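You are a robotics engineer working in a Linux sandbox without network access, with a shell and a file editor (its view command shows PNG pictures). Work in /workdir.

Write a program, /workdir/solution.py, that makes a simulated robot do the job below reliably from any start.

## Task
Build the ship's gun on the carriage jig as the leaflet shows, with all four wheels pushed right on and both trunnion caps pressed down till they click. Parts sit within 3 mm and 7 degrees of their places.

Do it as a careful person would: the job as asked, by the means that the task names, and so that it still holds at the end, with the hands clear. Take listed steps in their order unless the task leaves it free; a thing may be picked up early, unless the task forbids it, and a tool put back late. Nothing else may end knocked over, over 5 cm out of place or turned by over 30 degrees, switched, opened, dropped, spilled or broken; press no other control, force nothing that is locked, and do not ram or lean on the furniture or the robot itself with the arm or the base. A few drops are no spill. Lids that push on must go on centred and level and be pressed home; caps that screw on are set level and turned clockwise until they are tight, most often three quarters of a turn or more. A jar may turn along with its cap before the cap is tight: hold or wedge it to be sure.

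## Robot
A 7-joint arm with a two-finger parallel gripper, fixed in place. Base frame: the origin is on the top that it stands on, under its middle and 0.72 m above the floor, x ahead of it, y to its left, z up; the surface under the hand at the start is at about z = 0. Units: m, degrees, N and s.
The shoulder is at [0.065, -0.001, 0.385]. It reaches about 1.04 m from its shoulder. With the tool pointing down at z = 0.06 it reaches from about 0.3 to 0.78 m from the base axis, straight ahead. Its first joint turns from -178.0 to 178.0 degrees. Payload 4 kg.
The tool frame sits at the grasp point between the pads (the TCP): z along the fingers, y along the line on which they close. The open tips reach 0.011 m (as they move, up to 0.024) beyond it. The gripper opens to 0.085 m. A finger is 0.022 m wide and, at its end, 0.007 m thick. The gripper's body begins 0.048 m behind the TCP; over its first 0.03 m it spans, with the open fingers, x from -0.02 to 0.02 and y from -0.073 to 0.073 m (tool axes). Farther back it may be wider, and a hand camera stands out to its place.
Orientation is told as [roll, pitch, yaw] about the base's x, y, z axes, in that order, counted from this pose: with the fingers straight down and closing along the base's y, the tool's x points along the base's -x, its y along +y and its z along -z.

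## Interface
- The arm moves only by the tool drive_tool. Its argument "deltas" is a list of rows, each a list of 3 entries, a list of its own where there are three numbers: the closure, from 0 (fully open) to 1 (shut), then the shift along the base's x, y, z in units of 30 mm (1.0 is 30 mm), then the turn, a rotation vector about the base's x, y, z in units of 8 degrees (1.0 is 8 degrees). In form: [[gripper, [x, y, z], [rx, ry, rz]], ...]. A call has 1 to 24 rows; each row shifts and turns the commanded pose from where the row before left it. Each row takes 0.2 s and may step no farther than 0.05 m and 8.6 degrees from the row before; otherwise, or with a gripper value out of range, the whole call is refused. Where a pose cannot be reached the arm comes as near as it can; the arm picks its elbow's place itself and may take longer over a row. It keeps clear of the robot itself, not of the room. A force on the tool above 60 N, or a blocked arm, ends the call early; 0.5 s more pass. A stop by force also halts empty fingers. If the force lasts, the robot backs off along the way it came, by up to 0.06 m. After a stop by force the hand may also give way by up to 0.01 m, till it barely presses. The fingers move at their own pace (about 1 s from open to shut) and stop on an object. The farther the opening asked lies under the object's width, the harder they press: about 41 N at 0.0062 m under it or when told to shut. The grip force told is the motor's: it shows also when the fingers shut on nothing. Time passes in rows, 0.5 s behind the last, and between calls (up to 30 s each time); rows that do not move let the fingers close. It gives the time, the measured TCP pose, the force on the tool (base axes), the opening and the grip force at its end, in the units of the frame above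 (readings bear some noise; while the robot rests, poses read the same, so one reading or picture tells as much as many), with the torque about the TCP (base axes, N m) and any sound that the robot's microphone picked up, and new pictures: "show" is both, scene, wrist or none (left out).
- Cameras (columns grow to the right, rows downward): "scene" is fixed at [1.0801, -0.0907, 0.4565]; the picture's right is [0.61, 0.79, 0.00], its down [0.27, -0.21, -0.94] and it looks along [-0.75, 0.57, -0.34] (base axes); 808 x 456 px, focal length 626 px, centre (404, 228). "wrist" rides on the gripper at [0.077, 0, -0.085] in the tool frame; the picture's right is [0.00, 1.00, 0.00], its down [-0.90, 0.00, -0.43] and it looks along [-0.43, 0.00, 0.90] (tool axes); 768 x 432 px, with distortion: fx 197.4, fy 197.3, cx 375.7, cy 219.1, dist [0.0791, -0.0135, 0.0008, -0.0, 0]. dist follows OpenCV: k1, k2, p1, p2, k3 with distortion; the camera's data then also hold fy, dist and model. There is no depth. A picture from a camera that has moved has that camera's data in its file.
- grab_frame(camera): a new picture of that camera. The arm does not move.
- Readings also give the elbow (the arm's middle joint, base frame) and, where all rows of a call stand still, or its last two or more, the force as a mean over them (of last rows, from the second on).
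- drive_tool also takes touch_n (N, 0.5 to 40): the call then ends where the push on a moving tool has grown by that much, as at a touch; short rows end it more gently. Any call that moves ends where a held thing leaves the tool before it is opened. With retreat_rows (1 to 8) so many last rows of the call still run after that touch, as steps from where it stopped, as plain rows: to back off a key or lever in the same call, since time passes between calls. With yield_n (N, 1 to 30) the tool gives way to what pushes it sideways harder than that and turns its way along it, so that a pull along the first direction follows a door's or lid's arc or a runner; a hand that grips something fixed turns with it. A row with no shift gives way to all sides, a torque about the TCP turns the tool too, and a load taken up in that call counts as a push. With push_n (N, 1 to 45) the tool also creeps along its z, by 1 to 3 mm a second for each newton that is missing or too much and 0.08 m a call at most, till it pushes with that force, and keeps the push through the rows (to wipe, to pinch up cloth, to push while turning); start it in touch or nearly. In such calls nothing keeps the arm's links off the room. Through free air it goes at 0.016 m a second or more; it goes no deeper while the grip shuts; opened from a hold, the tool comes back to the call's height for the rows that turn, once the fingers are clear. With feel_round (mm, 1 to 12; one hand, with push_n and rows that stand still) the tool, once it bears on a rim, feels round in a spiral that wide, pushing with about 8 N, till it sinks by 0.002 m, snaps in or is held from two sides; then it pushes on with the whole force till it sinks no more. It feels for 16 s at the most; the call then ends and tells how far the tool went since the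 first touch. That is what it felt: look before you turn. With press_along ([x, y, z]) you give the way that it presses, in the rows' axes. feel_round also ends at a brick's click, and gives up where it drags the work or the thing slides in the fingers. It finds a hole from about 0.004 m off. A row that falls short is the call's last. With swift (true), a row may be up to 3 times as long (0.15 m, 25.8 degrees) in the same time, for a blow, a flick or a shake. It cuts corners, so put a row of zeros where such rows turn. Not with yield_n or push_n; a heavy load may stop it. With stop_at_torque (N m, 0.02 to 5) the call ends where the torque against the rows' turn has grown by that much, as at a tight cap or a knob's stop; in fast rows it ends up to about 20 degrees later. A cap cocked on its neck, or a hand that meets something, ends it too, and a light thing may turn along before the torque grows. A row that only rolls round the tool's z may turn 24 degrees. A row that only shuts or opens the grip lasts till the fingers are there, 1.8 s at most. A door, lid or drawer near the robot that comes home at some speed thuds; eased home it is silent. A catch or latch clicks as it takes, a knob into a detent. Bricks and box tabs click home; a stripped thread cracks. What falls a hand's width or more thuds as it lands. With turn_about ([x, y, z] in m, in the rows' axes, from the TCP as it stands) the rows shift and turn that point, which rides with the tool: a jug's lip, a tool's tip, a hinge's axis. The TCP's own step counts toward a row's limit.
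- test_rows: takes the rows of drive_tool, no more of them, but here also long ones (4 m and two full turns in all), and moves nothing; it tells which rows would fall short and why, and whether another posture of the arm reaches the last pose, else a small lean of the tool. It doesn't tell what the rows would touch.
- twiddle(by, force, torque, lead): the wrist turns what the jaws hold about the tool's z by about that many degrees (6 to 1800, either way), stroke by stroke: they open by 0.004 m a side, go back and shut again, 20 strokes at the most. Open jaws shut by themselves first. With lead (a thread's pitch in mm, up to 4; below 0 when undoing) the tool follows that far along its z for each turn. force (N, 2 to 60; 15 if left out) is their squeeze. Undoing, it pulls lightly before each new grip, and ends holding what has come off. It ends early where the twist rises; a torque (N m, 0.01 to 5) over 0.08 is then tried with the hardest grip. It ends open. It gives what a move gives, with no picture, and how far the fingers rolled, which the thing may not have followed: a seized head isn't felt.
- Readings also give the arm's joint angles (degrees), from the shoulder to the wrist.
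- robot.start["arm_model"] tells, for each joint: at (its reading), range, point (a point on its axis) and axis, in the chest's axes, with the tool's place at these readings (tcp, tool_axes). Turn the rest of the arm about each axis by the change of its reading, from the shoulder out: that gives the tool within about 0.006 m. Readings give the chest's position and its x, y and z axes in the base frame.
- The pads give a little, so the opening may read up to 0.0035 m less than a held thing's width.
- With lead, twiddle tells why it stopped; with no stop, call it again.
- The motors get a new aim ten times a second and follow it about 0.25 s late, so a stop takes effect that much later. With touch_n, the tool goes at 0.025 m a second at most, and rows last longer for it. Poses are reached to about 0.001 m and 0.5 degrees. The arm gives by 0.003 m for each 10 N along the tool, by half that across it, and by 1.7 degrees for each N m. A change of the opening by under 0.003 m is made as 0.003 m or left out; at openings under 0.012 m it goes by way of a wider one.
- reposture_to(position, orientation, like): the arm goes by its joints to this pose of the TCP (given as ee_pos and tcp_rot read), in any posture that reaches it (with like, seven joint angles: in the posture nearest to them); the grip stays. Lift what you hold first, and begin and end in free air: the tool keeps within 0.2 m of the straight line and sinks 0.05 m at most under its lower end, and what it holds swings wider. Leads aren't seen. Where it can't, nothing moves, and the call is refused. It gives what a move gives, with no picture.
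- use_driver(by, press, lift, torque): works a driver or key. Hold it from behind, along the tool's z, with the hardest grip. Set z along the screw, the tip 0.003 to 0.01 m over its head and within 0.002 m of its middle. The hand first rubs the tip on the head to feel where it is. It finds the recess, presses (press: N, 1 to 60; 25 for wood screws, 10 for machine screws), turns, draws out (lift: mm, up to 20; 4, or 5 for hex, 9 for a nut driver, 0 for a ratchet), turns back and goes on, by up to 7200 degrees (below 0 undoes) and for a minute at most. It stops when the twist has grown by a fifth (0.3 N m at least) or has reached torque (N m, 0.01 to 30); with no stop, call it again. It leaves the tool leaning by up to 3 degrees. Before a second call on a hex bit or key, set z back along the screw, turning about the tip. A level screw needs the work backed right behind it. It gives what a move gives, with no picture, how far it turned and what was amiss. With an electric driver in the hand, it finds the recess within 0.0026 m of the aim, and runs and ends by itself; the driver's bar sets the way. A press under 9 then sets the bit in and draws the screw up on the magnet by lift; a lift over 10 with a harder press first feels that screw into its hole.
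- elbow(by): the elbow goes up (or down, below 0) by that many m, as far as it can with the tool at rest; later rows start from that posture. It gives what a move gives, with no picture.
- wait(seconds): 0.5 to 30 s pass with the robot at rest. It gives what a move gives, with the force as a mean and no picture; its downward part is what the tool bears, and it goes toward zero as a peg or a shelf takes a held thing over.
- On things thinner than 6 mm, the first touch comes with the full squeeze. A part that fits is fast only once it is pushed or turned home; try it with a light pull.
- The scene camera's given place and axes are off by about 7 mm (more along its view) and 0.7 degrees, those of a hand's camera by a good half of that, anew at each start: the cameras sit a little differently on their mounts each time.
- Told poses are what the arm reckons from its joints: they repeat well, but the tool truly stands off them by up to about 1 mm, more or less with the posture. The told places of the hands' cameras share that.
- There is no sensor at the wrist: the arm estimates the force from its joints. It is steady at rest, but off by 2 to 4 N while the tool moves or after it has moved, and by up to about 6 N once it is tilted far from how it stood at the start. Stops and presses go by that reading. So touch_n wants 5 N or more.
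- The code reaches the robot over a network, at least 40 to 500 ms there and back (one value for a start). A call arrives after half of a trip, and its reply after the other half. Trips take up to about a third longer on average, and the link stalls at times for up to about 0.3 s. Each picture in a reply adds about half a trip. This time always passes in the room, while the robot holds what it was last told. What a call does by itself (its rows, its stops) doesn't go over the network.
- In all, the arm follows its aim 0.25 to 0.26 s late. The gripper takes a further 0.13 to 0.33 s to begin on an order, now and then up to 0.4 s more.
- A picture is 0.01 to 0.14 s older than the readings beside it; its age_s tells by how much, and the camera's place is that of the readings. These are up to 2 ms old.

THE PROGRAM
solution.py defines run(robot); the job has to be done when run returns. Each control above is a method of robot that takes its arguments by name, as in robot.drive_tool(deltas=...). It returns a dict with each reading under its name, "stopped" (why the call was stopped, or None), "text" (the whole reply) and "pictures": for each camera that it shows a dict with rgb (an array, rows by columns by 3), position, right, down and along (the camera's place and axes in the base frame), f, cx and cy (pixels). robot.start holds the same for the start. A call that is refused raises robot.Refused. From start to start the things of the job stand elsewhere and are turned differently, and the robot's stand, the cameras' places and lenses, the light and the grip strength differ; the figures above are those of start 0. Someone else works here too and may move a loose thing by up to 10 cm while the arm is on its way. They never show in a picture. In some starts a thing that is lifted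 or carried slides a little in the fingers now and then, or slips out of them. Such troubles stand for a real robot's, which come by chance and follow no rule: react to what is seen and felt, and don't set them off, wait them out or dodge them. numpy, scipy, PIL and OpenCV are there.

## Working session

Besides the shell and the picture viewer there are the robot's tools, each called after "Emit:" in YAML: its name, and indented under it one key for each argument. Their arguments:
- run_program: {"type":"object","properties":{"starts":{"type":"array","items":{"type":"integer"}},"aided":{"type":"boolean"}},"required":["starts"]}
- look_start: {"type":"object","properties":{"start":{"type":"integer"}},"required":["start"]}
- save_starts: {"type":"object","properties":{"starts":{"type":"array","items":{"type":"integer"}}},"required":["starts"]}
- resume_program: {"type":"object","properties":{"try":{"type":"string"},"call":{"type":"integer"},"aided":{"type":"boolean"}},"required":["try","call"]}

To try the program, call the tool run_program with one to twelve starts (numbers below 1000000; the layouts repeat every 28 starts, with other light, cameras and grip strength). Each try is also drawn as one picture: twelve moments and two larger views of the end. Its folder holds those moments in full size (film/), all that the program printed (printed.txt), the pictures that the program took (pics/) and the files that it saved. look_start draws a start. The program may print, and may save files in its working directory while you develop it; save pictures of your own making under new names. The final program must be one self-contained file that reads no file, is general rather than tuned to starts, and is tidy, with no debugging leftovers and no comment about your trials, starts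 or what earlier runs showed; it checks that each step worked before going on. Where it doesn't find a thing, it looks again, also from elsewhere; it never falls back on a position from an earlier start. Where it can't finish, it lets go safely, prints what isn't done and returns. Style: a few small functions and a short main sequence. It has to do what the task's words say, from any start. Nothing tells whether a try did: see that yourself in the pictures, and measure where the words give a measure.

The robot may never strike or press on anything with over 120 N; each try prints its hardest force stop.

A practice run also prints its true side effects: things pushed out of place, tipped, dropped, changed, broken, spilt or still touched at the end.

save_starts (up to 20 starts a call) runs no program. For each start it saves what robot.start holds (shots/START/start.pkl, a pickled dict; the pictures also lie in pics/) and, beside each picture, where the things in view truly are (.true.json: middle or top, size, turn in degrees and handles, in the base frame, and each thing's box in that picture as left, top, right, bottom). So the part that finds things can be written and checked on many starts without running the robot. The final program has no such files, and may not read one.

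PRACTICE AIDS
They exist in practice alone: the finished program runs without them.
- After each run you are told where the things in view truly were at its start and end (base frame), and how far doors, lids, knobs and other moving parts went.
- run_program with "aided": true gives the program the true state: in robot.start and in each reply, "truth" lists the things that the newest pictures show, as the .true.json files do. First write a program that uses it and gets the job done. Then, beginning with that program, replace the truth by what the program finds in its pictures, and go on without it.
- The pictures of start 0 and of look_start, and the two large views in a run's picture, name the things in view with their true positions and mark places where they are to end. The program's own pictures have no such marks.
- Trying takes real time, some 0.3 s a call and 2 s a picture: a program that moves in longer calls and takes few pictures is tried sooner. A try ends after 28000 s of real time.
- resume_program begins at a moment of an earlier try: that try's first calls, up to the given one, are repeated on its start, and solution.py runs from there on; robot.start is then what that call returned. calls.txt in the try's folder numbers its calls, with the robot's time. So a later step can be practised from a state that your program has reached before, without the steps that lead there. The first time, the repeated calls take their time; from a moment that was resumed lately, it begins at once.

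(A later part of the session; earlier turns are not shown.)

```bash
cd /workdir; cat src/a_geom.py src/b_hand.py
```

```text
"""Builds the ship's gun on the carriage jig, in the order of the leaflet.

Lengths are in mm, angles in degrees, and a pose is a 4 x 4 matrix. Parts are found by
fitting their shapes to the hand camera's pictures, which are calibrated on the mat's grid.
"""
import collections
import itertools
from dataclasses import dataclass
from functools import lru_cache

import cv2
import numpy as np
from scipy.optimize import least_squares
from scipy.spatial import ConvexHull, cKDTree
from scipy.spatial.transform import Rotation


class Mishap(Exception):
    """Something went wrong that is worth another try."""


class Replan(Exception):
    """A part lies differently from how it was thought to."""


class Unfinished(Exception):
    """A step could not be done."""


# ---------------------------------------------------------------- poses

X, Y, Z = np.eye(3)


def shift(x=0.0, y=0.0, z=0.0):
    pose = np.eye(4)
    pose[:3, 3] = x, y, z
    return pose


def turn(axis, degrees=1.0):
    pose = np.eye(4)
    pose[:3, :3] = cv2.Rodrigues(np.radians(degrees) * np.asarray(axis, float))[0]
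    return pose


def nudge(vector):
    """The pose of a shift (first three numbers) and a rotation vector (last three)."""
    return shift(*vector[:3]) @ turn(vector[3:6])


def rotation_vector(pose):
    return np.degrees(Rotation.from_matrix(pose[:3, :3]).as_rotvec())


def offset(a, b):
    """The nudge that leads from pose a to pose b, in the axes of a."""
    between = inv(a) @ b
    return np.r_[between[:3, 3], rotation_vector(between)]


def displacement(a, b):
    """The shift and the turn that lead from pose a to pose b, in the base's axes."""
    return np.r_[(b - a)[:3, 3], rotation_vector(b @ inv(a))]


def displaced(pose, change):
    return shift(*pose[:3, 3] + change[:3]) @ turn(change[3:]) @ shift(*-pose[:3, 3]) @ pose


def inv(pose):
    return np.linalg.inv(pose)


def apply(pose, points):
    return np.asarray(points) @ pose[:3, :3].T + pose[:3, 3]


def norm(vectors):
    return np.linalg.norm(vectors, axis=-1)


def unit(vectors):
    return vectors / (norm(vectors)[..., None] + 1e-12)


def wrap(degrees):
    return (degrees + 180) % 360 - 180


def heading(vector):
    return np.degrees(np.arctan2(vector[1], vector[0]))


# ---------------------------------------------------------------- shapes

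def triangulate(outline):
    """Cuts a counter-clockwise polygon into triangles, ear by ear."""
    def left(a, b, c):
        (x1, y1), (x2, y2) = outline[b] - outline[a], outline[c] - outline[a]
        return x1 * y2 - x2 * y1

    rest, faces = list(range(len(outline))), []
    while len(rest) > 2:
        a, b, c = rest[:3]
        covered = (min(left(a, b, p), left(b, c, p), left(c, a, p)) > -1e-9 for p in rest[3:])
        if len(rest) == 3 or (left(a, b, c) > 1e-9 and not any(covered)):
            faces.append((a, b, c))
            del rest[1]
        else:
            rest.append(rest.pop(0))
    return faces


def prism(outline, half):
    """Triangles of a counter-clockwise (x, z) outline drawn out to y = +-half."""
    outline = np.array(outline, float)
    near, far = (np.insert(outline, 1, y, axis=1) for y in (-half, half))
    faces = []
    for a, b, c in triangulate(outline):
        faces += [near[[a, b, c]], far[[c, b, a]]]
    for b in range(len(outline)):
        faces += [[near[b - 1], far[b - 1], far[b]], [near[b - 1], far[b], near[b]]]
    return np.array(faces)


def lathe(outline, sides=32):
    """Triangles of an (x, radius) outline, given towards +x, spun round the x axis."""
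    angles = 2 * np.pi * (np.arange(sides) + 0.5) / sides
    rings = np.array([np.c_[np.full(sides, x), r * np.cos(angles), r * np.sin(angles)]
                      for x, r in outline])
    a, b = rings[:-1], rings[1:]
    a2, b2 = np.roll(a, -1, 1), np.roll(b, -1, 1)
    return np.concatenate([np.stack([a, a2, b2], 2), np.stack([a, b2, b], 2)]).reshape(-1, 3, 3)


def block(x0, x1, y0, y1, z0, z1):
    return prism([(x0, z0), (x1, z0), (x1, z1), (x0, z1)], (y1 - y0) / 2) + Y * (y0 + y1) / 2


def notch(middle, width, level, depth, chamfer=1.2):
    """Outline of a chamfered notch, towards +x; it is cut upwards for a positive depth."""
    a, b, lip = middle - width / 2, middle + width / 2, level + np.sign(depth) * chamfer
    return [(a - chamfer, level), (a, lip), (a, level + depth),
            (b, level + depth), (b, lip), (b + chamfer, level)]


def mirrored(outline):
    return [(-x, r) for x, r in outline[::-1]] + outline


def crosswise(faces):
    """Turns triangles so that what ran along x runs along y."""
    return apply(turn(Z, 90), faces)


class Shape:
    """A solid: its triangles, points on its skin, and points along its edges."""

    def __init__(self, *pieces, spacing=1.5):
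        faces = np.concatenate(pieces)
        normals = np.cross(faces[:, 1] - faces[:, 0], faces[:, 2] - faces[:, 0])
        keep = norm(normals) > 1e-6
        self.faces, self.normals = faces[keep], unit(normals[keep])
        self.low, self.high = faces.min((0, 1)), faces.max((0, 1))
        self.middle = (self.low + self.high) / 2
        self.radius = norm(self.high - self.middle)
        self._sample_edges(spacing)
        self._sample_skin(norm(normals[keep]) / 2, spacing)

    def _sample_edges(self, spacing):
        owner, rows = {}, []
        for face, normal in zip(self.faces.round(5), self.normals):
            for a, b in zip(face, np.roll(face, -1, 0)):
                owner[tuple(a), tuple(b)] = normal
        for (a, b), normal in owner.items():
            other = owner.get((b, a), -normal)
            if a < b and normal @ other < 0.9999:
                step = np.subtract(b, a)
                count = max(1, round(norm(step) / spacing))
                rows += [(a + step * (k + 0.5) / count, unit(step), normal, other)
                         for k in range(count)]
        self.edge, self.along, self.left, self.right = np.array(rows).transpose(1, 0, 2)
        self.sharp = (self.left * self.right).sum(1) < 0.6

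    def _sample_skin(self, areas, spacing):
        random = np.random.default_rng(0)
        face = random.choice(len(areas), int(2 * areas.sum() / spacing ** 2), p=areas / areas.sum())
        inner = np.einsum("nk,nkd->nd", random.dirichlet([1, 1, 1], len(face)), self.faces[face])
        self.skin, self.skin_normals = inner, self.normals[face]
        points = np.vstack([self.edge[self.sharp], self.faces.reshape(-1, 3), inner])
        self.hull = points[np.unique((points / 2).round(), axis=0, return_index=True)[1]]


# ---------------------------------------------------------------- the kit

AXLE = Shape(
    crosswise(prism([(-30, 0), *notch(0, 40.4, 0, 3), (30, 0), (30, 20),
                     *notch(20, 9.8, 20, -5, 0.6)[::-1], *notch(-20, 9.8, 20, -5, 0.6)[::-1],
                     (-30, 20)], 7)),
    crosswise(lathe(mirrored([(29, 4.4), (42, 4.4), (45, 2.9), (45, 0)]))) + 10 * Z)
PIN = apply(turn(Y, -90), lathe([(46, 0), (46, 1.5), (51, 1.5), (53, 0.4), (53, 0)], 12))
CHEEK = Shape(
    prism([(-63, 0), *notch(-43, 14.4, 0, 5), *notch(45, 14.4, 0, 5), (63, 0), (63, 47),
           *notch(37, 10.6, 47, -9, 0.5)[::-1], (7, 47), (7, 39), (-9, 39), (-9, 31), (-25, 31),
           (-25, 23), (-41, 23), (-41, 16), (-63, 16)], 4.55), PIN + 25 * X, PIN + 49 * X)
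WHEEL = Shape(crosswise(lathe([(-5, 4.6), (-5, 15.8), (5, 15.8), (5, 4.6), (-5, 4.6)], 48)))
QUOIN = Shape(
    prism([(-20, 0), *notch(0, 14.4, 0, 5), (20, 0), (20, 13), (-4, 23), (-20, 23)], 11),
    lathe([(-30.3, 0), (-30.3, 1.5), (-28.4, 3.5), (-26, 3.6), (-23.4, 2), (-19, 2)], 16) + 17 * Z)
BARREL = Shape(
    lathe([(-101.6, 0), (-101.6, 1.8), (-99.6, 4.2), (-96.6, 4.9), (-93.6, 4.3), (-91.6, 2.5),
           (-89.4, 2.8), (-85.3, 14.7), (-81, 14.8), (-79, 13.6), (-42, 12.8), (11, 11.8), (16, 11),
           (70, 8.8), (76, 8.7), (83, 10.7), (87.4, 9.7), (87.4, 0)]),
    crosswise(lathe(mirrored([(24, 5), (24, 0)]))), spacing=2)
CAP = Shape(prism([(-17, 0), (-5.5, 0), (-4.5, 1.3), (4.5, 1.3), (5.5, 0), (17, 0), (17, 5),
                   *[(7.2 * np.cos(a), 2.3 + 7.2 * np.sin(a))
                     for a in np.radians(np.linspace(22, 158, 11))], (-17, 5)], 4.6), spacing=1)
JIG = Shape(
    prism([(-62, 9), (62, 9), (62, 35), *notch(44, 14.4, 35, -7)[::-1],
           *notch(-44, 14.4, 35, -7)[::-1], (-62, 35)], 20),
    block(-74.5, 74.5, -49.5, 49.5, 0, 9.8), spacing=2.5)

# The board's frame has its origin in the middle of its top, with x along its length.
BOARD_HALF = np.array([340.0, 165.0])
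BOARD_THICKNESS = 9.0
GRID = 20.0
JIG_BASE, CAP_POSTS = 9.8, 7.0
HOLDERS = Shape(
    *[block(-241, -191, y + side, y + side + 5, 0, 10) for y in (55, 110) for side in (-9.8, 4.8)],
    *[block(x - 20, x + 20, y + side, y + side + 5, 0, 6)
      for x in (140, 202) for y in (-40, -95) for side in (-10.2, 5.2)],
    *[block(x + side, x + side + 5, y - 10, y + 10, 0, 6)
      for x in (140, 202) for y in (-40, -95) for side in (-20, 15)],
    *[block(x - 3, x + 3, y - 3, y + 3, 0, 7) for x in (264.5, 285.5) for y in (-40, -95)],
    *[block(x - 2, x + 2, y - 4, y + 4, 0, 21) for x in (223, 237.5) for y in (60, 100)],
    *[block(221, 239.5, y - 4, y + 4, 0, 14) for y in (60, 100)],
    block(142, 150, 74, 86, 0, 4), spacing=2)


# ---------------------------------------------------------------- the hand and the arm

FULL_GAP = 85.0
DOWN = np.diag([-1.0, 1.0, -1.0, 1.0])


def tip(gap):
    """How far the finger tips reach beyond the TCP at an opening."""
    return np.sqrt(57.5 ** 2 - (gap / 2 - 5.5) ** 2) - 33.6


class Cloud:
    """Points, sorted into cells so that the far ones are soon passed over."""

    def __init__(self, points, cell=14.0):
        keys = np.floor(points / cell) @ [1e6, 1e3, 1]
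        order = np.argsort(keys)
        self.points = points[order]
        self.cells = [*np.unique(keys[order], return_index=True)[1], len(points)]
        self.samples, self.span = self.points[self.cells[:-1]], cell * 3 ** 0.5


class Solids:
    """Convex pieces, each given by its corners."""

    def __init__(self, pieces):
        planes = [np.unique(ConvexHull(piece).equations.round(5), axis=0) for piece in pieces]
        most = max(map(len, planes))
        self.planes = np.stack([np.resize(p, (most, 4)) for p in planes], 1).reshape(-1, 4)
        self.pieces = pieces
        spokes = [(a + b) / 2 for piece in pieces for a, b in itertools.product(piece, piece)]
        self.points = np.unique(np.round(spokes, 2), axis=0)

    def distances(self, points, pose=np.eye(4)):
        """How far each point is from the pieces at a pose, negative inside."""
        planes = (self.planes @ inv(pose)).astype(np.float32)
        heights = planes[:, :3] @ points.T.astype(np.float32)
        heights += planes[:, 3:]
        return heights.reshape(-1, len(self.pieces), len(points)).max(0).min(0)

    def distance(self, cloud, pose, enough):
        """How far a cloud is from the pieces at a pose, if that is less than enough."""
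        rough = self.distances(cloud.samples, pose)
        close = np.flatnonzero(rough < min(rough.min(), enough) + cloud.span)
        if len(close) == 0 or rough.min() < 0:
            return rough.min()
        points = np.vstack([cloud.points[cloud.cells[k]:cloud.cells[k + 1]] for k in close])
        return self.distances(points, pose).min()


def corners(x0, x1, y0, y1, z0, z1):
    return np.array(list(itertools.product((x0, x1), (y0, y1), (z0, z1))), float)


@lru_cache(None)
def hand_shape(gap):
    """The hand at an opening, in the tool's frame: fingers and links first, then the body."""
    y, z, elbow = gap / 2, tip(gap), (55 + gap / 12, -63 - gap * 0.28)
    links = [(11, [(y, z), (y + 7.5, z), (y + 7.5, z - 38), (y, z - 38)]),
             (13.5, [(y + 1, z - 31), (y + 9, z - 28), (y + 31, z - 46), (y + 31, z - 57),
                     (y + 1, z - 50)]),
             (19.5, [(y + 1, z - 41), (y + 10, z - 37), (y + 15, z - 46), (20, -82), (6, -76)]),
             (14, [(y + 19, z - 50), (y + 31, z - 46), (elbow[0] + 8, elbow[1] + 2),
                   (elbow[0] + 6, elbow[1] - 7), (30, -92), (30, -76)])]
    pieces = [np.array([(x, side * a, b) for x in (-half, half) for a, b in outline])
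              for half, outline in links for side in (-1, 1)]
    return Solids(pieces + [corners(-20, 20, -38, 38, -90, -48), corners(-62, 40, -42, 42, -150, -76),
                            corners(60, 105, -17, 17, -125, -76), corners(-48, 90, -48, 48, -190, -150),
                            corners(-48, 48, -48, 48, -355, -190)])


class Kinematics:
    """The arm's joints for a tool pose, in the posture with the elbow on top."""

    def __init__(self, start):
        model = start["arm_model"]
        chest = shift(*np.multiply(start["chest position"], 1000))
        chest[:3, :3] = np.transpose(start["chest axes"])
        self.at = np.array(model["at"])
        self.points = apply(chest, np.multiply(model["point"], 1000))
        self.axes = unit(np.array(model["axis"]) @ chest[:3, :3].T)
        tool = shift(*np.multiply(model["tcp"], 1000))
        tool[:3, :3] = Rotation.from_matrix(np.transpose(model["tool_axes"])).as_matrix()
        self.tool = chest @ tool
        self.base = np.r_[self.points[0, :2], self.points[1, 2]]

    def forward(self, joints):
        """The tool's pose, and each joint's point and axis."""
        pose, points, axes = np.eye(4), [], []
        for point, axis, angle in zip(self.points, self.axes, joints - self.at):
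            points.append(apply(pose, point))
            axes.append(pose[:3, :3] @ axis)
            step = turn(axis, angle)
            step[:3, 3] = point - step[:3, :3] @ point
            pose = pose @ step
        return pose @ self.tool, np.array(points), np.array(axes)

    def wrist(self, goal):
        """Where the wrist is from the shoulder, and the share of the arm's length that this takes."""
        upper, lower, hand = norm(np.diff([*self.points[1::2], self.tool[:3, 3]], axis=0))
        wrist = apply(goal, -Z * hand) - self.base
        return wrist, norm(wrist - 5 * unit(wrist * [1, 1, 0])) / (upper + lower)

    def within_reach(self, goal):
        return 0.335 < self.wrist(goal)[1] < 0.982

    def drawn_in(self, goal):
        """A pose, brought towards the shoulder if it is too far off."""
        wrist, share = self.wrist(goal)
        level = wrist * [1, 1, 0]
        return shift(*-level * max(0, 1 - 0.98 / share) * (norm(wrist) / norm(level)) ** 2) @ goal

    def solve(self, goal):
        """The joints at a tool pose, or None where it is out of reach."""
        if not self.within_reach(goal):
            return None
        wrist = self.wrist(goal)[0]
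        bearing = heading(wrist)
        joints = np.array([bearing, 45, 0, 80, 0, 55, wrap(heading(goal[:3, 0]) - bearing)])
        free = [0, 1, 3, 4, 5, 6]
        for _ in range(40):
            tool, points, axes = self.forward(joints)
            error = np.r_[(goal - tool)[:3, 3] / 5, rotation_vector(goal @ inv(tool))]
            if norm(error) < 0.3:
                return wrap(joints)
            slopes = np.c_[np.radians(np.cross(axes, tool[:3, 3] - points)) / 5, axes][free].T
            step = np.linalg.solve(slopes.T @ slopes + 0.003 * np.eye(6), slopes.T @ error)
            joints[free] += step * min(1, 30 / abs(step).max())
        return None

    def strain(self, goal):
        """A cost for a pose that grows as the joints near their ends."""
        joints = self.solve(goal)
        if joints is None or (abs(joints) > [165, 120, 90, 144.5, 75, 108, 158]).any():
            return np.inf
        return (max(0, abs(joints[6]) - 110) / 20 + max(0, abs(joints[4]) - 40) / 15
                + max(0, 35 - joints[3]) / 12 + max(0, joints[3] - 138) / 6)

    def winding(self, goal):
        """The tool's spin, counted through the joints and so not wrapped."""
        joints = self.solve(goal)
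        return joints[0] + joints[6] - 0.5 * joints[4]


def lean_and_spin(pose):
    """Splits a tool's orientation into its lean from straight down and its spin."""
    axis = np.cross(-Z, pose[:3, 2])
    lean = unit(axis) * np.degrees(np.arctan2(norm(axis), -pose[2, 2]))
    return lean, heading((turn(-lean) @ pose @ DOWN)[:3, 0])


class Arm:
    """Moves the tool, and keeps the commanded pose and the latest readings."""

    def __init__(self, robot):
        self.robot, self.reply = robot, robot.start
        self.kinematics = Kinematics(robot.start)
        self.drift, self.clicks = np.zeros(6), 0
        self.aim = self.pose
        self.closure = 1 - min(self.gap / FULL_GAP, 1)

    @property
    def told(self):
        pose = shift(*np.multiply(self.reply["ee_pos"], 1000))
        pose[:3, :3] = Rotation.from_euler("xyz", self.reply["tcp_rot"], degrees=True).as_matrix()
        return pose @ DOWN

    @property
    def pose(self):
        return displaced(self.told, self.drift)

    def correct(self, pose):
        """Takes note of where the tool is seen to be, evening out the readings' noise."""
        change = 0.7 * displacement(self.pose, pose)
        self.aim, self.drift = displaced(self.aim, change), self.drift + change

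    @property
    def gap(self):
        return self.reply["finger_gap"] * 1000

    @property
    def is_empty(self):
        """Whether the fingers have come to the opening that they were asked for."""
        return self.gap < FULL_GAP * (1 - self.closure) + 1.5

    @property
    def force(self):
        return np.array(self.reply["contact_force"])

    def listen(self, reply):
        self.clicks += any(word in str(reply.get("heard")) for word in ("snap", "click"))
        return reply

    def follow(self, poses, **options):
        """Drives through poses, one to a row. Returns whether it got to the end."""
        for first in range(0, len(poses), 24):
            chain = [self.aim] + poses[first:first + 24]
            rows = [[float(self.closure), ((b - a)[:3, 3] / 30).tolist(),
                     (rotation_vector(b @ inv(a)) / 8).tolist()] for a, b in zip(chain, chain[1:])]
            self.reply = self.listen(self.robot.drive_tool(deltas=rows, show="none", **options))
            self.aim = chain[-1]
            if self.reply["stopped"] or "out of reach" in self.reply["text"]:
                self.aim = self.pose
                return False
        return True

    def spin_to(self, goal):
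        """About how far the tool has to spin to a goal, the way round that the last joint allows."""
        now = self.reply["joint angles"]
        if self.kinematics.solve(goal) is None:
            return 0
        return self.kinematics.winding(goal) - (now[0] + now[6] - 0.8 * now[2] - 0.5 * now[4])

    def route(self, start, goal, step=40.0, rough_spin=0):
        """Poses on the straight way to a goal."""
        (lean0, spin0), (lean1, spin1) = lean_and_spin(start), lean_and_spin(goal)
        spin = rough_spin + wrap(spin1 - spin0 - rough_spin)
        way = (goal - start)[:3, 3]
        count = int(np.ceil(max(norm(way) / step, (abs(spin) + norm(lean1 - lean0)) / 8) - 1e-6))
        return [shift(*(start[:3, 3] + t * way)) @ turn(lean0 + t * (lean1 - lean0))
                @ turn(Z, spin0 + t * spin) @ DOWN for t in np.arange(1, count + 1) / count]

    def move(self, goal, step=40.0, **options):
        return self.follow(self.route(self.aim, goal, step), **options)

    def swing(self, goal):
        return self.follow(self.route(self.aim, goal, rough_spin=self.spin_to(goal)))

    def raise_elbow(self):
        """Brings the elbow back to the top if it has wandered, unless the wrist is nearly straight."""
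        _, _, wander, _, _, bend, _ = self.reply["joint angles"]
        if abs(wander) > 35 and abs(bend) > 20:
            self.reply = self.listen(self.robot.elbow(by=0.3))

    def unflip(self, place):
        """Straightens the wrist, high over a place, and there turns it back if it has flipped over."""
        *_, roll, _, spin = self.reply["joint angles"]
        if abs(roll) > 130:
            joints = np.array([heading(place - self.kinematics.base), 25, 0, 125, 135 * np.sign(roll), 0, spin])
            self.move(shift(z=max(0, 230 - self.aim[2, 3])) @ self.aim)
            self.move(self.kinematics.forward(joints.clip(-180, 180) * [1, 1, 1, 1, 1, 1, 0.7])[0])
            joints[[4, 6]] = wrap(np.take(self.reply["joint angles"], [4, 6]) + 180)
            try:
                self.reply = self.listen(self.robot.reposture_to(
                    position=self.reply["ee_pos"], orientation=self.reply["tcp_rot"], like=joints.tolist()))
            except self.robot.Refused:
                raise Mishap("the wrist could not be turned back")
            self.aim = self.pose

    def settle(self, goal, within, way=Z):
        """Moves to a pose close by, and makes up for what the joints miss it by across the way."""
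        self.move(goal, 8)
        for _ in range(6):
            miss = displacement(self.pose, goal)
            note(None, "settle", _, miss)
            if max(norm(np.cross(miss[:3], way)), abs(miss[:3] @ way) / 2, norm(miss[3:])) < within:
                break
            self.follow([displaced(goal, 0.7 * miss.clip(-3, 3))])
            self.aim = goal

    def open_to(self, gap):
        self.closure = 1 - np.clip(gap / FULL_GAP, 0, 1)
        self.follow([self.aim])

    def picture(self, camera="wrist"):
        return self.listen(self.robot.grab_frame(camera=camera))["pictures"][camera]
```

```bash
cd /workdir; cat src/bb_kinds.py src/f_plan.py
```

```text
# ---------------------------------------------------------------- kinds of parts

@dataclass(eq=False)
class Grip:
    """The tool's pose in a part's frame. Only a firm grip will do for fitting the part."""
    tool: np.ndarray
    width: float
    cost: float
    firm: bool


def grips(width, frames, pitches, depths, sides=(0,), firm=True):
    """Grips that close along the frames' y axes, with the tips a depth past their origins."""
    return [Grip(frame @ turn(Y, pitch) @ DOWN @ shift(side, 0, depth - tip(width)) @ flip, width,
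                 0.3 * rank + 3 * (depths[0] - depth) / (abs(depths[0]) + 2) + abs(side) / 8, firm)
            for rank, frame in enumerate(frames) for pitch in pitches for depth in depths
            for side in sides for flip in (SAME, FLIP)]


@dataclass(eq=False)
class Kind:
    """A sort of part.

    Rests are the ways in which it can lie, upright first. Twins are the turns that leave it
    the same. Entry is how far it slides into its seat. Let go in one of the tilts, it falls upright.
    """
    name: str
    count: int
    shape: Shape
    colour: str
    rests: tuple = ()
    twins: tuple = ()
    entry: float = 0
    grips: tuple = ()
    tilts: tuple = ()

    def __post_init__(self):
        self.grips = [grip for grip in self.grips
                      if hand_shape(round(grip.width + 6)).distances(self.shape.hull, grip.tool).min() > 0.5]


@dataclass(eq=False)
class Seat:
    """A part's pose in the jig's frame, and the way from there to where it is offered up."""
    name: str
    kind: Kind
    pose: np.ndarray
    way: np.ndarray


@dataclass(eq=False)
class Part:
    """A part on the bench. It has a seat once it is fitted."""
    kind: Kind
    pose: np.ndarray
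    seat: Seat = None

    @property
    def middle(self):
        return apply(self.pose, self.kind.shape.middle)


def turns(axis, *angles):
    return tuple(turn(axis, angle) for angle in angles)


SAME, FLIP, ACROSS = turns(Z, 0, 180, 90)
UPRIGHT = (0, 8, -8, 15, -15, 23, -23, 30, -30, 45, -45)
CORNERWISE = (35, -35, 45, -45, 55, -55)
ALL_ROUND = (*CORNERWISE, 90, -90, 135, -135, 180)

AXLES = Kind(
    "axletree", 2, AXLE, "wood", turns(Y, 0, 90, -90, 180), (SAME, FLIP), 10,
    grips(14, [shift(z=20) @ ACROSS], UPRIGHT, (8.2, 6.5, 5, 3.5))
    + grips(60, [shift(z=10)], ALL_ROUND, (-6,), firm=False)
    + grips(17, [shift(z=11.5) @ turn(Y, a) @ ACROSS for a in (90, -90)], UPRIGHT, (4, 1), firm=False)
    + grips(14, [shift(z=8) @ turn(X, 180) @ ACROSS], UPRIGHT, (2,), firm=False))
CHEEKS = Kind(
    "cheek", 2, CHEEK, "red", turns(Y, 0, 90) + turns(X, 90, -90), (SAME,), 10,
    grips(9, [shift(x, 0, 39) for x in (14, 22, 30)], UPRIGHT, (20, 16, 12, 8))
    + grips(56, [shift(35, 0, 44.2) @ ACROSS], CORNERWISE, (0,), (6, -6), firm=False)
    + grips(39, [shift(-6, 0, 19.5) @ side for side in turns(X, 90, -90)], (0,), (3,), firm=False))
WHEELS = Kind(
    "wheel", 4, WHEEL, "wood", turns(X, 0, 90, -90),
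    tuple(flip @ roll for flip in (SAME, FLIP) for roll in turns(Y, *range(0, 360, 15))), 15,
    grips(31, [ACROSS], (0, 10, 20, 30, 45), (7, 4.5), (0, 3, -3, 6, -6))
    + grips(31, [ACROSS], (45, 55, 35), (2.5, 1), (7.5, -7.5), firm=False)
    + grips(31, [ACROSS], (90, 75, 60), (3, 0), firm=False)
    + grips(10, [SAME], (0,), (0, -7), firm=False))
QUOINS = Kind(
    "quoin", 1, QUOIN, "yellow", turns(X, 0, 90, -90, 180) + turns(Y, 157.4, 90), (SAME,), 18,
    grips(22, [shift(x, 0, 23) for x in (-11, -13)], UPRIGHT, (10, 8, 6, 4))
    + grips(22, [shift(z=11)], (*range(-135, 181, 45), -105), (2, -2), firm=False)
    + grips(50, [shift(-5, 0, z) @ ACROSS for z in (10, 14)], ALL_ROUND, (0, -2), firm=False),
    turns(Y, 50))
BARRELS = Kind(
    "barrel", 1, BARREL, "black", turns(Y, 1.5), (SAME,), 15,
    grips(26.5, [shift(x) @ roll for x in (-59.5, -66) for roll in turns(X, 0, 10, -10, 20, -20)],
          UPRIGHT, (8, 6, 4))
    + grips(25, [shift(x) @ roll for roll in turns(X, 0, 20, -20) for x in (-25, -33, -41, 22)],
            UPRIGHT, (6,), firm=False))
CAPS = Kind(
    "trunnion cap", 2, CAP, "yellow", turns(X, 0, 90, -90) + turns(Y, 163, -163), (SAME, FLIP), 6,
    grips(34, [shift(z=5) @ ACROSS], (0,), (3.9,), (0, 3, -3, 5, -5))
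    + grips(9, [shift(z=5)], UPRIGHT, (3.9, 1, -1), firm=False)
    + grips(34, [shift(z=2.5) @ ACROSS], (90, -90, 75, -75, 65, -65), (3.3, 1.5), (0, 7, -7), firm=False)
    + grips(9, [shift(-11, 0, 2.5)], (-110, -163), (3,), (0, 6, -6), firm=False),
    turns(X, 30, -30) + turns(Y, 58))
JIGS = Kind("jig", 1, JIG, "pale", (SAME,), (SAME, FLIP))
FIXTURES = Kind("holders", 1, HOLDERS, "pale")
KINDS = JIGS, CHEEKS, BARRELS, QUOINS, CAPS, AXLES, WHEELS
COVERED_BY = {AXLES: CHEEKS, CHEEKS: BARRELS, QUOINS: BARRELS, BARRELS: CAPS}

# The leaflet's order. The jig's x runs towards the muzzle.
SEATS = (
    Seat("front axletree", AXLES, shift(44, 0, 25), Z),
    Seat("rear axletree", AXLES, shift(-44, 0, 25), Z),
    Seat("left cheek", CHEEKS, shift(-1, 20, 35), Z),
    Seat("right cheek", CHEEKS, shift(-1, -20, 35), Z),
    Seat("front right wheel", WHEELS, shift(44, -35, 35), -Y),
    Seat("rear right wheel", WHEELS, shift(-44, -35, 35), -Y),
    Seat("front left wheel", WHEELS, shift(44, 35, 35), Y),
    Seat("rear left wheel", WHEELS, shift(-44, 35, 35), Y),
    Seat("quoin", QUOINS, shift(-44, 0, 40), Z),
    Seat("barrel", BARRELS, shift(36, 0, 78), Z),
    Seat("left trunnion cap", CAPS, shift(36, 20, 82), Z),
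    Seat("right trunnion cap", CAPS, shift(36, -20, 82), Z))


# ---------------------------------------------------------------- choosing a grip

APPROACH = 32


@dataclass(eq=False)
class Plan:
    """A grip, the twin of the part that it takes, the way out, the pose to put it in, and the openings."""
    cost: float
    grip: Grip
    twin: np.ndarray
    out: np.ndarray
    goal: np.ndarray
    open_before: float
    open_after: float


def lean_cost(pose):
    return (np.degrees(np.arccos(np.clip(-pose[..., 2, 2], -1, 1))) / 18) ** 2


def pose_cost(bench, part, pose, grip, way, obstacles):
    """The cost of gripping a part at a pose, and the opening to use there.

    The open hand comes or goes along its fingers; with the part it goes or comes by the way.
    """
    def least_room(gap, tools):
        room = 3.0
        for tool in tools:
            if room > 0.9:
                room = min(room, bench.clearance(tool, hand_shape(round(gap)), obstacles, room))
        return room

    tool, kinematics = pose @ grip.tool, bench.arm.kinematics
    along_fingers = [tool @ shift(z=-APPROACH * t) for t in (0, 0.4, 1)]
    along_way = [shift(*way * t) @ tool for t in (0, 0.4, 1)]
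    if all(map(kinematics.within_reach, along_fingers + along_way)):
        shut = least_room(grip.width, along_way)
        for spare in (14, 9, 6) if shut > 0.9 else ():
            room = min(shut, least_room(grip.width + spare, along_fingers))
            if room > min(shut - 0.3, 0.3 + spare / 9):
                strain = max(map(kinematics.strain, (tool, along_fingers[-1], along_way[-1])))
                return 0.6 * (3 - room) + (14 - spare) / 8 + strain, grip.width + spare
    return np.inf, 0


def cheapest(bench, part, poses, grip, way, obstacles, limit):
    """Of the poses of a part, the one at which a grip costs least: cost, index and opening."""
    leans, best = lean_cost(poses @ grip.tool), (np.inf, None, 0)
    for index in np.argsort(leans):
        if leans[index] >= min(limit, best[0] - 0.2, 11):
            break
        cost, gap = pose_cost(bench, part, poses[index], grip, way, obstacles)
        if cost + leans[index] < best[0]:
            best = cost + leans[index], index, gap
    return best


def is_blocked(bench, part, way):
    """Whether a part, shifted along a way, would run into another."""
    shape = part.kind.shape
    core = apply(part.pose, shape.skin - 2.2 * shape.skin_normals)[:1500]
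    others = cKDTree(np.vstack([apply(other.pose, other.kind.shape.hull) for other in bench.others(part)[1:]]))
    hits = [(others.query(core + way * t, distance_upper_bound=1)[0] < 1).sum() for t in np.linspace(0, 1, 9)]
    return max(hits) > 2 * hits[0] + 3


def way_out(bench, part):
    """How to take a part from where it is: off its stub, upwards, or out from under another."""
    x, y, z = apply(inv(bench.jig.pose), part.middle)
    if part.kind is WHEELS and np.hypot(abs(x) - 44, z - 35) < 3.5 and 30 < abs(y) < 50:
        return bench.jig.pose[:3, 1] * (np.sign(y) * 60 - y)
    ways = [20 * Z] + [20 * turn(Z, yaw)[:3, 0] + rise * Z for rise in (20, 4) for yaw in range(0, 360, 30)]
    return next((way for way in ways if not is_blocked(bench, part, way)), None)


def plan_move(bench, part, goals, way, firm):
    """The best way to take a part to one of the goals, coming in by the way; None if there is none."""
    kind, obstacles, out, best = part.kind, bench.obstacles(part), way_out(bench, part), None
    if out is None:
        return None
    starts, goals = part.pose @ np.array(kind.twins), np.array(goals)
    options = [(grip.cost, lean_cost(starts @ grip.tool).min(), lean_cost(goals @ grip.tool).min(), grip)
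               for grip in kind.grips if grip.firm or not firm]
    for cost, start_lean, goal_lean, grip in sorted(options, key=lambda option: sum(option[:3])):
        limit = (best.cost - 0.25 if best else 30) - cost
        if start_lean + goal_lean >= limit:
            break
        taking, twin, before = cheapest(bench, part, starts, grip, out, obstacles, limit - goal_lean)
        putting, goal, after = cheapest(bench, part, goals, grip, way, obstacles, limit - taking)
        if taking + putting < limit:
            best = Plan(cost + taking + putting, grip, kind.twins[twin], out, goals[goal], before, after)
    return best


def free_spot(bench, part):
    """A clear place on the board, in easy reach and not far from the jig."""
    obstacles = bench.obstacles(part).samples[:, :2]
    spots = apply(bench.board, [(x, y, 0) for x in range(-240, 241, 20) for y in range(-110, 111, 20)])
    return max(spots, key=lambda spot: min(norm(obstacles - spot[:2]).min() - part.kind.shape.radius, 45)
               - abs(norm(spot[:2] - [60, 0]) - 500) / 8 - norm(spot - part.middle) / 30)


def resting_places(bench, part):
    """For each way of putting a part down, upright first, its poses on a free spot."""
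    spot, (upright, *lying) = free_spot(bench, part), part.kind.rests
    return [np.array([lying_at(part.kind, rest, yaw, spot, BOARD_THICKNESS) for yaw in range(0, 360, 30)])
            for rest in (upright, *part.kind.tilts, *lying)]


def plan_regrip(bench, part):
    """A move to a free spot that leaves the part nearer to upright, or else turned so that the next can."""
    places, ups = resting_places(bench, part), (part.pose @ np.array(part.kind.twins))[:, 2, :3]
    rank = np.argmax([(ups @ poses[0, 2, :3]).max().round(3) for poses in places])

    def righting(pose):
        now, part.pose = part.pose, pose
        plans = (plan_move(bench, part, goals, 20 * Z, firm=False) for goals in places[:max(rank, 1)])
        plan = next(filter(None, plans), None)
        part.pose = now
        return plan

    plan = righting(part.pose)
    if plan or rank == 0:
        return plan
    costs = np.array([plan.cost if plan else np.inf for plan in map(righting, places[rank])])
    handy = places[rank][costs < costs.min() + 2]
    return plan_move(bench, part, handy, 20 * Z, firm=False) if len(handy) else None


def plan_release(bench):
    """A pose on a free spot in which the held part can be put down, and the opening to use."""
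    part, grip = bench.held
    for goals in resting_places(bench, part):
        _, index, gap = cheapest(bench, part, goals, grip, 20 * Z, bench.obstacles(part), np.inf)
        if index is not None:
            return goals[index], gap
    return lying_at(part.kind, part.pose, 0, free_spot(bench, part), BOARD_THICKNESS), grip.width + 12


def plan_drag(bench, part):
    """A pose of the shut fingers on top of a part, and a level shift that draws it into the open."""
    hull, obstacles = apply(part.pose, part.kind.shape.hull), bench.obstacles(part)
    around, hand, kinematics = cKDTree(obstacles.points), hand_shape(0), bench.arm.kinematics
    spot = free_spot(bench, part)

    def openness(way):
        room = sum(np.sort(around.query(hull + way * t)[0])[:80].mean().clip(0, 18) for t in (0.3, 1))
        return room - 0.15 * norm(part.middle + way - spot)

    ways = sorted((40 * turn(Z, yaw)[:3, 0] for yaw in range(0, 360, 20)), key=openness, reverse=True)
    for way in (way for way in ways[:6] if not is_blocked(bench, part, way)):
        for ahead, lean, spin in itertools.product((0, 4, 8, 11), (0, 15, 30), (0, 180, 90, -90)):
            place = part.middle[:2] + unit(way)[:2] * ahead
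            top = hull[norm(hull[:, :2] - place) < 12, 2].max(initial=0)
            tool = (shift(*place, top) @ turn(Z, heading(way)) @ turn(Y, lean) @ turn(Z, spin)
                    @ DOWN @ shift(z=-tip(0)))
            poses = [shift(z=25) @ tool] + [shift(*way * t - Z) @ tool for t in np.linspace(0, 1, 6)]
            if (all(bench.clearance(pose, hand, obstacles) > 1.5 for pose in poses)
                    and max(kinematics.strain(poses[1]), kinematics.strain(poses[-1])) < 3):
                return tool, way
    return None
```

```bash
cd /workdir; cat src/e_bench.py
```

```text
# ---------------------------------------------------------------- the bench

def room_shape(board):
    """What stands around the work: table, board, leaflet, walls and the robot's own stand."""
    leaflet = [(x, y, z) for x in (-340, 340) for y, z in ((172, -9), (318, 262), (430, 262), (430, -9))]
    around = [corners(-900, 900, -900, 900, -300, -9), corners(-340, 340, -165, 165, -100, 0), leaflet,
              corners(590, 900, -900, 900, -9, 900), corners(-900, 900, 570, 900, -9, 900)]
    stand = [corners(-110, 122, -135, 222, 58, 100), corners(-105, 105, -105, 105, 0, 450),
             corners(-100, -30, 135, 205, 0, 900)]
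    return Solids([apply(board, piece) for piece in around] + stand)


def resting(part, levels):
    """The part set flat in the nearest way, on the nearest of the levels."""
    up = part.pose[2, :3]
    rest = max((rest[2, :3] for rest in part.kind.rests), key=lambda rest: rest @ up)
    axis = np.cross(part.pose[:3, :3] @ rest, Z)
    tilt = turn(unit(axis), np.degrees(np.arctan2(norm(axis), rest @ up)))
    pose = shift(*part.middle) @ tilt @ shift(*-part.middle) @ part.pose
    drop = min(np.subtract(levels, apply(pose, part.kind.shape.hull)[:, 2].min()), key=abs)
    return Part(part.kind, shift(z=drop) @ pose)


def apart(a, b):
    """How far any point of a part is from its place in another pose of that part."""
    hull = a.kind.shape.hull
    return norm(apply(nudge(difference(a.kind, a.pose, b.pose)), hull) - hull).max()


class Bench:
    """Keeps track of the board and the parts, and moves the hand about clear of them."""

    def __init__(self, robot):
        self.arm = Arm(robot)
        self.mount = self.camera_seat = self.mat = None
        self.board = self.room = None
        self.parts, self.held, self.clicked = [], None, set()

    # ---- what is known

    def of_kind(self, kind):
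        return [part for part in self.parts if part.kind is kind]

    def others(self, *parts):
        return [Part(FIXTURES, self.board)] + [part for part in self.parts if part not in parts]

    @property
    def jig(self):
        return self.of_kind(JIGS)[0]

    def lacks(self, kind):
        return len(self.of_kind(kind)) < kind.count

    def in_seat(self, seat):
        return next((part for part in self.parts if part.seat is seat), None)

    def seats_to_do(self):
        return [seat for seat in SEATS
                if self.in_seat(seat) is None or (seat.kind is CAPS and seat not in self.clicked)]

    def area(self, kind):
        """The corners of the area in which a part of this kind may lie."""
        x, y, z = (335, 160, 0) if kind is JIGS else (470, 207, -BOARD_THICKNESS)
        return apply(self.board, [(-x, -y, z), (x, -y, z), (x, y, z), (-x, y, z)])

    def floor(self, places):
        return BOARD_THICKNESS * (abs(apply(inv(self.board), places)[..., :2]) < BOARD_HALF).all(-1)

    def is_on_jig(self, part):
        return not self.lacks(JIGS) and (abs(apply(inv(self.jig.pose), part.middle)[:2]) < (85, 62)).all()

    def is_built_in(self, part):
        covers = self.of_kind(COVERED_BY.get(part.kind))
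        return part.seat in self.clicked or bool(part.seat and any(cover.seat for cover in covers))

    def obstacles(self, *spared):
        return Cloud(np.vstack([apply(part.pose, part.kind.shape.hull) for part in self.others(*spared)]))

    def clearance(self, tool, solids, obstacles, enough=15):
        """How far solids that ride on the tool are from the room and from the obstacles."""
        room = self.room.distances(apply(tool, solids.points)).min()
        return room if room < 0 else min(room, solids.distance(obstacles, tool, enough))

    # ---- moving

    def load(self):
        """The solids that ride on the tool, and the obstacles that they have to keep clear of."""
        hand = hand_shape(round(self.arm.gap))
        if not self.held:
            return hand, self.obstacles()
        part, grip = self.held
        box = corners(*np.c_[part.kind.shape.low, part.kind.shape.high].ravel())
        return Solids(hand.pieces + [apply(inv(grip.tool), box)]), self.obstacles(part)

    def way_to(self, goal):
        """A path up, across and down to a pose, as low as the things on the way allow, if any."""
        arm, load = self.arm, self.load()
        ends = [(end[:2, 3], self.clearance(end, *load) - 1.5) for end in (arm.aim, goal)]

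        def is_clear(pose):
            wanted = min(14, *(room + 0.4 * norm(pose[:2, 3] - place) for place, room in ends))
            return arm.kinematics.within_reach(pose) and self.clearance(pose, *load) > wanted

        spin = arm.spin_to(goal)
        for height in min(arm.aim[2, 3], goal[2, 3]) + np.array([0, 15, 30, 50, 75, 100, 140, 200]):
            up, over = (arm.kinematics.drawn_in(shift(z=max(0, height - end[2, 3])) @ end)
                        for end in (arm.aim, goal))
            legs = [(arm.aim, up, 0), (up, over, spin), (over, goal, 0)]
            if all(is_clear(pose) for a, b, spun in legs for pose in arm.route(a, b, 12, spun)):
                routes = [arm.route(a, b, 30, spun) for a, b, spun in legs]
                return [pose for route in routes for pose in route + route[-1:]] or [goal]
        return None

    def travel(self, goal):
        self.arm.raise_elbow()
        self.arm.unflip(self.board[:3, 3])
        path = self.way_to(goal)
        if path is None:
            raise Mishap("there is no clear way")
        if not self.arm.follow(path):
            self.check_hold()
            raise Mishap("the arm was stopped on its way")

    def check_hold(self):
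        if self.held:
            part, grip = self.held
            part.pose = self.arm.pose @ inv(grip.tool)
            if self.arm.is_empty:
                self.held = None
                self.parts.remove(part)
                self.arm.open_to(min(self.arm.gap + 12, grip.width + 6))
                raise Mishap(f"the {part.kind.name} slipped out of the fingers")

    def usable(self, poses):
        """Those of the poses that are in easy reach and well clear of everything."""
        load = self.load()
        return (pose for pose in poses
                if self.clearance(pose, *load) > 15 and self.arm.kinematics.strain(pose) < 1.5)

    # ---- looking

    def snap(self):
        """A new view. Once the camera is calibrated, it also tells where the hand truly is."""
        view = View(self.arm.picture(), self.arm.told, self.arm.gap)
        if self.mat is None:
            view.mask_hand()
        else:
            self.prepare(view)
            self.arm.correct(view.tool)
        return view

    def prepare(self, view):
        view.camera, view.tool = view.told @ self.camera_seat, view.told @ inv(self.mount)
        view.mask_hand()
        view.camera = register(view, self.board, self.mat)
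        view.tool = view.camera @ inv(self.mount @ self.camera_seat)
        classify(view, self.mat)

    def visit(self, choices):
        """A view from the first pose of each choice that can be got to."""
        views = []
        for poses in choices:
            pose = next(filter(self.way_to, self.usable(poses)), None)
            if pose is not None:
                self.travel(pose)
                views.append(self.snap())
        return views

    def look_at(self, place, spin=None, height=55):
        """Views of a place from close by, one from each side."""
        spin = lean_and_spin(self.arm.aim)[1] if spin is None else spin
        outward = np.cross(unit(place * [1, 1, 0] - 60 * X), Z)
        stands = [shift(*place + (height + rise) * Z) @ turn(outward, lean) @ turn(Z, spin + extra)
                  for rise in (0, 40, 90) for lean in (0, 15, -15, 30, -30)
                  for extra in (0, 30, -30, 60, -60, 90, -90, 180)]
        return self.visit([stand @ shift(30, side) @ DOWN for stand in stands] for side in (-45, 45))

    def look_round(self, place):
        """Views of a place from close by, with the hand turned across the jig both ways."""
        yaw = heading(self.jig.pose[:3, 0])
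        return [view for side in (-90, 90) for view in self.look_at(place, yaw + side)]

    def find_bench(self):
        """Finds the board, in the scene camera's picture or else by looking round."""
        arm = self.arm
        arm.move(shift(z=max(0, 340 - arm.aim[2, 3])) @ arm.aim)
        board = find_board(View(arm.picture("scene")))
        for _ in range(4):
            if board is not None:
                over = (board @ shift(0, -20, 320) @ turn(Z, spin) @ shift(30) @ DOWN for spin in (-90, 90))
                arm.swing(min(over, key=arm.kinematics.strain))
            view = self.snap()
            seen = find_board(view)
            if seen is not None and board is not None and norm((seen - board)[:3, 3]) < 120:
                self.board, self.room = seen, room_shape(seen)
                return view
            board = seen
            if seen is None:
                arm.swing(shift(*arm.aim[:3, 3]) @ turn(Z, heading(arm.aim[:3, 0]) + 270) @ DOWN)
        raise Unfinished("the board was not found")

    def overview(self, height=150, along=0):
        """Views of the whole board, with the hand turned and leaning in several ways."""
        stops = [(-190, -90, 0), (0, -90, 20), (190, -90, 0), (190, 90, 0), (0, 90, -20), (-190, 90, 0),
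                 (0, 0, 15), (0, 180, 15), (0, 0, -15), (0, 180, -15)]
        poses = [next(self.usable(
            self.board @ shift((x + along) * share, -30, height) @ turn(Z, spin + extra)
            @ shift(30) @ turn(Y, lean) @ DOWN
            for share in (1, 0.75, 0.5) for extra in (0, 30, -30)), None) for x, spin, lean in stops]
        poses = sorted((pose for pose in poses if pose is not None), key=self.arm.kinematics.winding)
        return self.visit([pose] for pose in poses)

    def survey(self):
        """Finds the board, calibrates the hand's camera on it, and finds the parts."""
        views = [self.find_bench(), *self.overview()]
        self.camera_seat, self.board, error = calibrate(views, self.board, mat_tint(views, self.board))
        if error > 0.5:
            raise Unfinished("the camera could not be calibrated on the board")
        self.room, self.mat = room_shape(self.board), mat_tint(views, self.board)
        self.mount = find_mount(views)
        for view in views:
            self.prepare(view)
        self.search(views)
        if any(map(self.lacks, KINDS)):
            self.take_stock()

    def search(self, views):
        """Adds those of the missing parts that the views show, in their seats or loose."""
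        for kind in KINDS:
            while self.lacks(kind) and (self.find_seated(kind, views) or self.find_loose(kind, views)):
                pass

    def find_seated(self, kind, views):
        for seat in SEATS:
            if seat.kind is kind and self.in_seat(seat) is None and not self.lacks(JIGS):
                part = Part(kind, self.jig.pose @ seat.pose, seat)
                if in_sight(part, views, self.others()) and self.sits(part, views, FOUND):
                    self.parts.append(part)
                    return True
        return False

    def find_loose(self, kind, views):
        others, area = self.others(), self.area(kind)
        found = [identify(kind, place, self.floor(place), views, others, area)
                 for place in patches(views, kind, others, area)[:8]]
        return any([self.adopt(pair, views) for pair in sorted(found, key=merit, reverse=True) if self.lacks(kind)])

    def hunt(self, kind, views):
        """Looks closely at patches of a missing part's colour, in case it has come to lie askew."""
        others, area = self.others(), self.area(kind)
        for place in patches(views, kind, others, area, range(5, 110, 9))[:3]:
            close = self.look_round(place + 15 * Z)
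            found = [finder(kind, place, self.floor(place), close + views, others, area)
                     for finder in (identify, identify_tumbled)]
            note("  hunt", kind.name, place, [round(float(score), 2) for _, score in found])
            if self.adopt(max(found, key=lambda pair: pair[1]), close + views):
                return

    def adopt(self, found, views):
        """Adds a part that has been found, if the views bear it out better than any other in its place."""
        part, score = found
        if merit(found) < FOUND:
            return False
        views = best_views(views, part.middle, 4)
        for other in [other for other in self.parts if norm(part.middle - other.middle) < 9]:
            if other.seat or other.kind in (JIGS, part.kind) or support(other, views, self.others(other)) > 0.85 * score:
                return False
            self.parts.remove(other)
        if part.kind is JIGS and part.pose[:3, 0] @ self.board[:3, 0] < 0:
            part.pose = part.pose @ FLIP
        self.parts.append(self.refine(part, views, self.others())[0])
        return True

    def take_stock(self):
        """Checks where everything is, and looks for what is missing, from nearer if need be."""
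        for height, shifts in ((150, (0,)), (100, (-70, 70)), (170, (-120, 120))):
            views = [view for along in shifts for view in self.overview(height, along)]
            if not self.lacks(JIGS):
                self.locate_jig(best_views(views, self.jig.middle, 5))
                views += self.look_round(self.jig.middle + 60 * Z)
            for part in [part for kind in KINDS[:0:-1] for part in self.of_kind(kind)]:
                if in_sight(part, views, self.others(part)):
                    self.recheck(part, views)
            self.search(views)
            for kind in () if self.lacks(JIGS) else filter(self.lacks, KINDS):
                self.hunt(kind, views)
            if not any(map(self.lacks, KINDS)):
                return

    def refine(self, part, views, others):
        """A copy of a loose part, fitted to the views, and its support.

        It lies flat unless it rolls, or there is something for it to lean on.
        """
        free, score = refit_around(part, views, others)
        hull = apply(free.pose, part.kind.shape.hull)
        around = cKDTree(np.vstack([apply(other.pose, other.kind.shape.hull) for other in others]))
        floors = set(self.floor(hull))
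        propped = len(floors) > 1 or around.query(hull)[0].min() < 4
        raised = BOARD_THICKNESS + (JIG_BASE if self.is_on_jig(free) else CAP_POSTS)
        flat = resting(free, [*floors, raised] if propped else [*floors])
        if part.kind is not BARRELS and (apart(flat, free) < 6 or not propped):
            flat, flat_score = refit(flat, views, others, (4, 4, 0.01, 0.01, 0.01, 5), reaches=(4, 3, 2))
            if flat_score > (0.75 if propped else 0.45) * score:
                return flat, max(score, flat_score)
        return free, score

    def sits(self, part, views, least=FOUND / 3):
        """Whether the views bear out that a part is in its seat, rather than close by or gone."""
        others = self.others(part)
        views = sorted(views, key=lambda view: -visible_skin(view, part, others)[1]
                       / norm(view.camera[:3, 3] - part.middle))[:4]
        seated = support(part, views, others)
        seen, score = refit_around(part, views, others, (2, 2, 2, 3, 3, 3))
        note("  check", part.seat.name, difference(part.kind, part.pose, seen.pose), "apart", apart(part, seen), "seated", seated, "free", score)
        slack = {CAPS: 7, BARRELS: 4}.get(part.kind, 4 if self.is_built_in(part) else 2.5)
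        return score > least and (apart(part, seen) < slack or seated > 0.75 * max(score, FOUND))

    def is_tipped(self, cheek, views):
        """Whether the views show that the tail of a fitted cheek has risen."""
        others, tail = self.others(cheek), (-50, 0, 16)
        seen, score = refit(cheek, views, others, (2, 2, 2, 3, 3, 2), cheek.pose @ shift(50))
        note(None, "tail", apply(seen.pose - cheek.pose, tail)[2], score)
        return score > max(0.25, 1.2 * support(cheek, views, others)) and apply(seen.pose - cheek.pose, tail)[2] > 1.8

    def recheck(self, part, views, afresh=False):
        """Fits a part to new views. Returns whether it is still there; if not, it is forgotten."""
        if self.is_built_in(part) or part.seat and self.sits(part, views):
            return True
        others, views = self.others(part), best_views(views, part.middle, 4)
        seen, score = self.refine(part, views, others)
        if afresh:
            rival, _ = identify(part.kind, part.middle, self.floor(part.middle), views, others, self.area(part.kind))
            if rival:
                rival = self.refine(rival, views, others)
                if merit(rival) > 1.08 * merit((seen, score)):
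                    note("  rival", apart(rival[0], seen), score, rival[1])
                    seen, score = rival
        part.pose, part.seat = seen.pose, None
        if score < FOUND:
            note("  lost", part.kind.name, score)
            self.parts.remove(part)
        return score >= FOUND

    def fit_jig(self, views, spared=None, start=SAME):
        """The motion that fits the jig, and all that sits on it, to the views, and its support."""
        group = [self.jig] + [part for part in self.parts if part.seat and part is not spared]
        others = self.others(*group)
        motion = fit(moved(group, start), views, others, (4, 4, 0.02, 0.01, 0.01, 3)) @ start
        return motion, group_support(moved(group, motion), views, others)

    def jig_stays(self, view):
        """Whether a view shows the jig where it is thought to be."""
        motion, score = self.fit_jig([view])
        change = offset(self.jig.pose, motion @ self.jig.pose)
        note("  stays", change[[0, 1, 5]], score)
        return score > 0.15 and norm(change[:3]) < 1.3 and norm(change[3:]) < 1.2

    def locate_jig(self, views, spared=None):
        """Finds the jig, with all that sits on it, in new views."""
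        group = [self.jig] + [part for part in self.parts if part.seat]
        fits = [self.fit_jig(views, spared)]
        if fits[0][1] < FOUND and views:
            fits += [self.fit_jig(views, spared, start) for start in sweep(group, views)]
        motion, score = max(fits, key=lambda found: found[1])
        note("  jig", offset(self.jig.pose, motion @ self.jig.pose)[[0, 1, 5]], score, len(fits))
        if score < 0.2:
            raise Mishap("the jig is not where it was")
        for part in group:
            part.pose = motion @ part.pose
```

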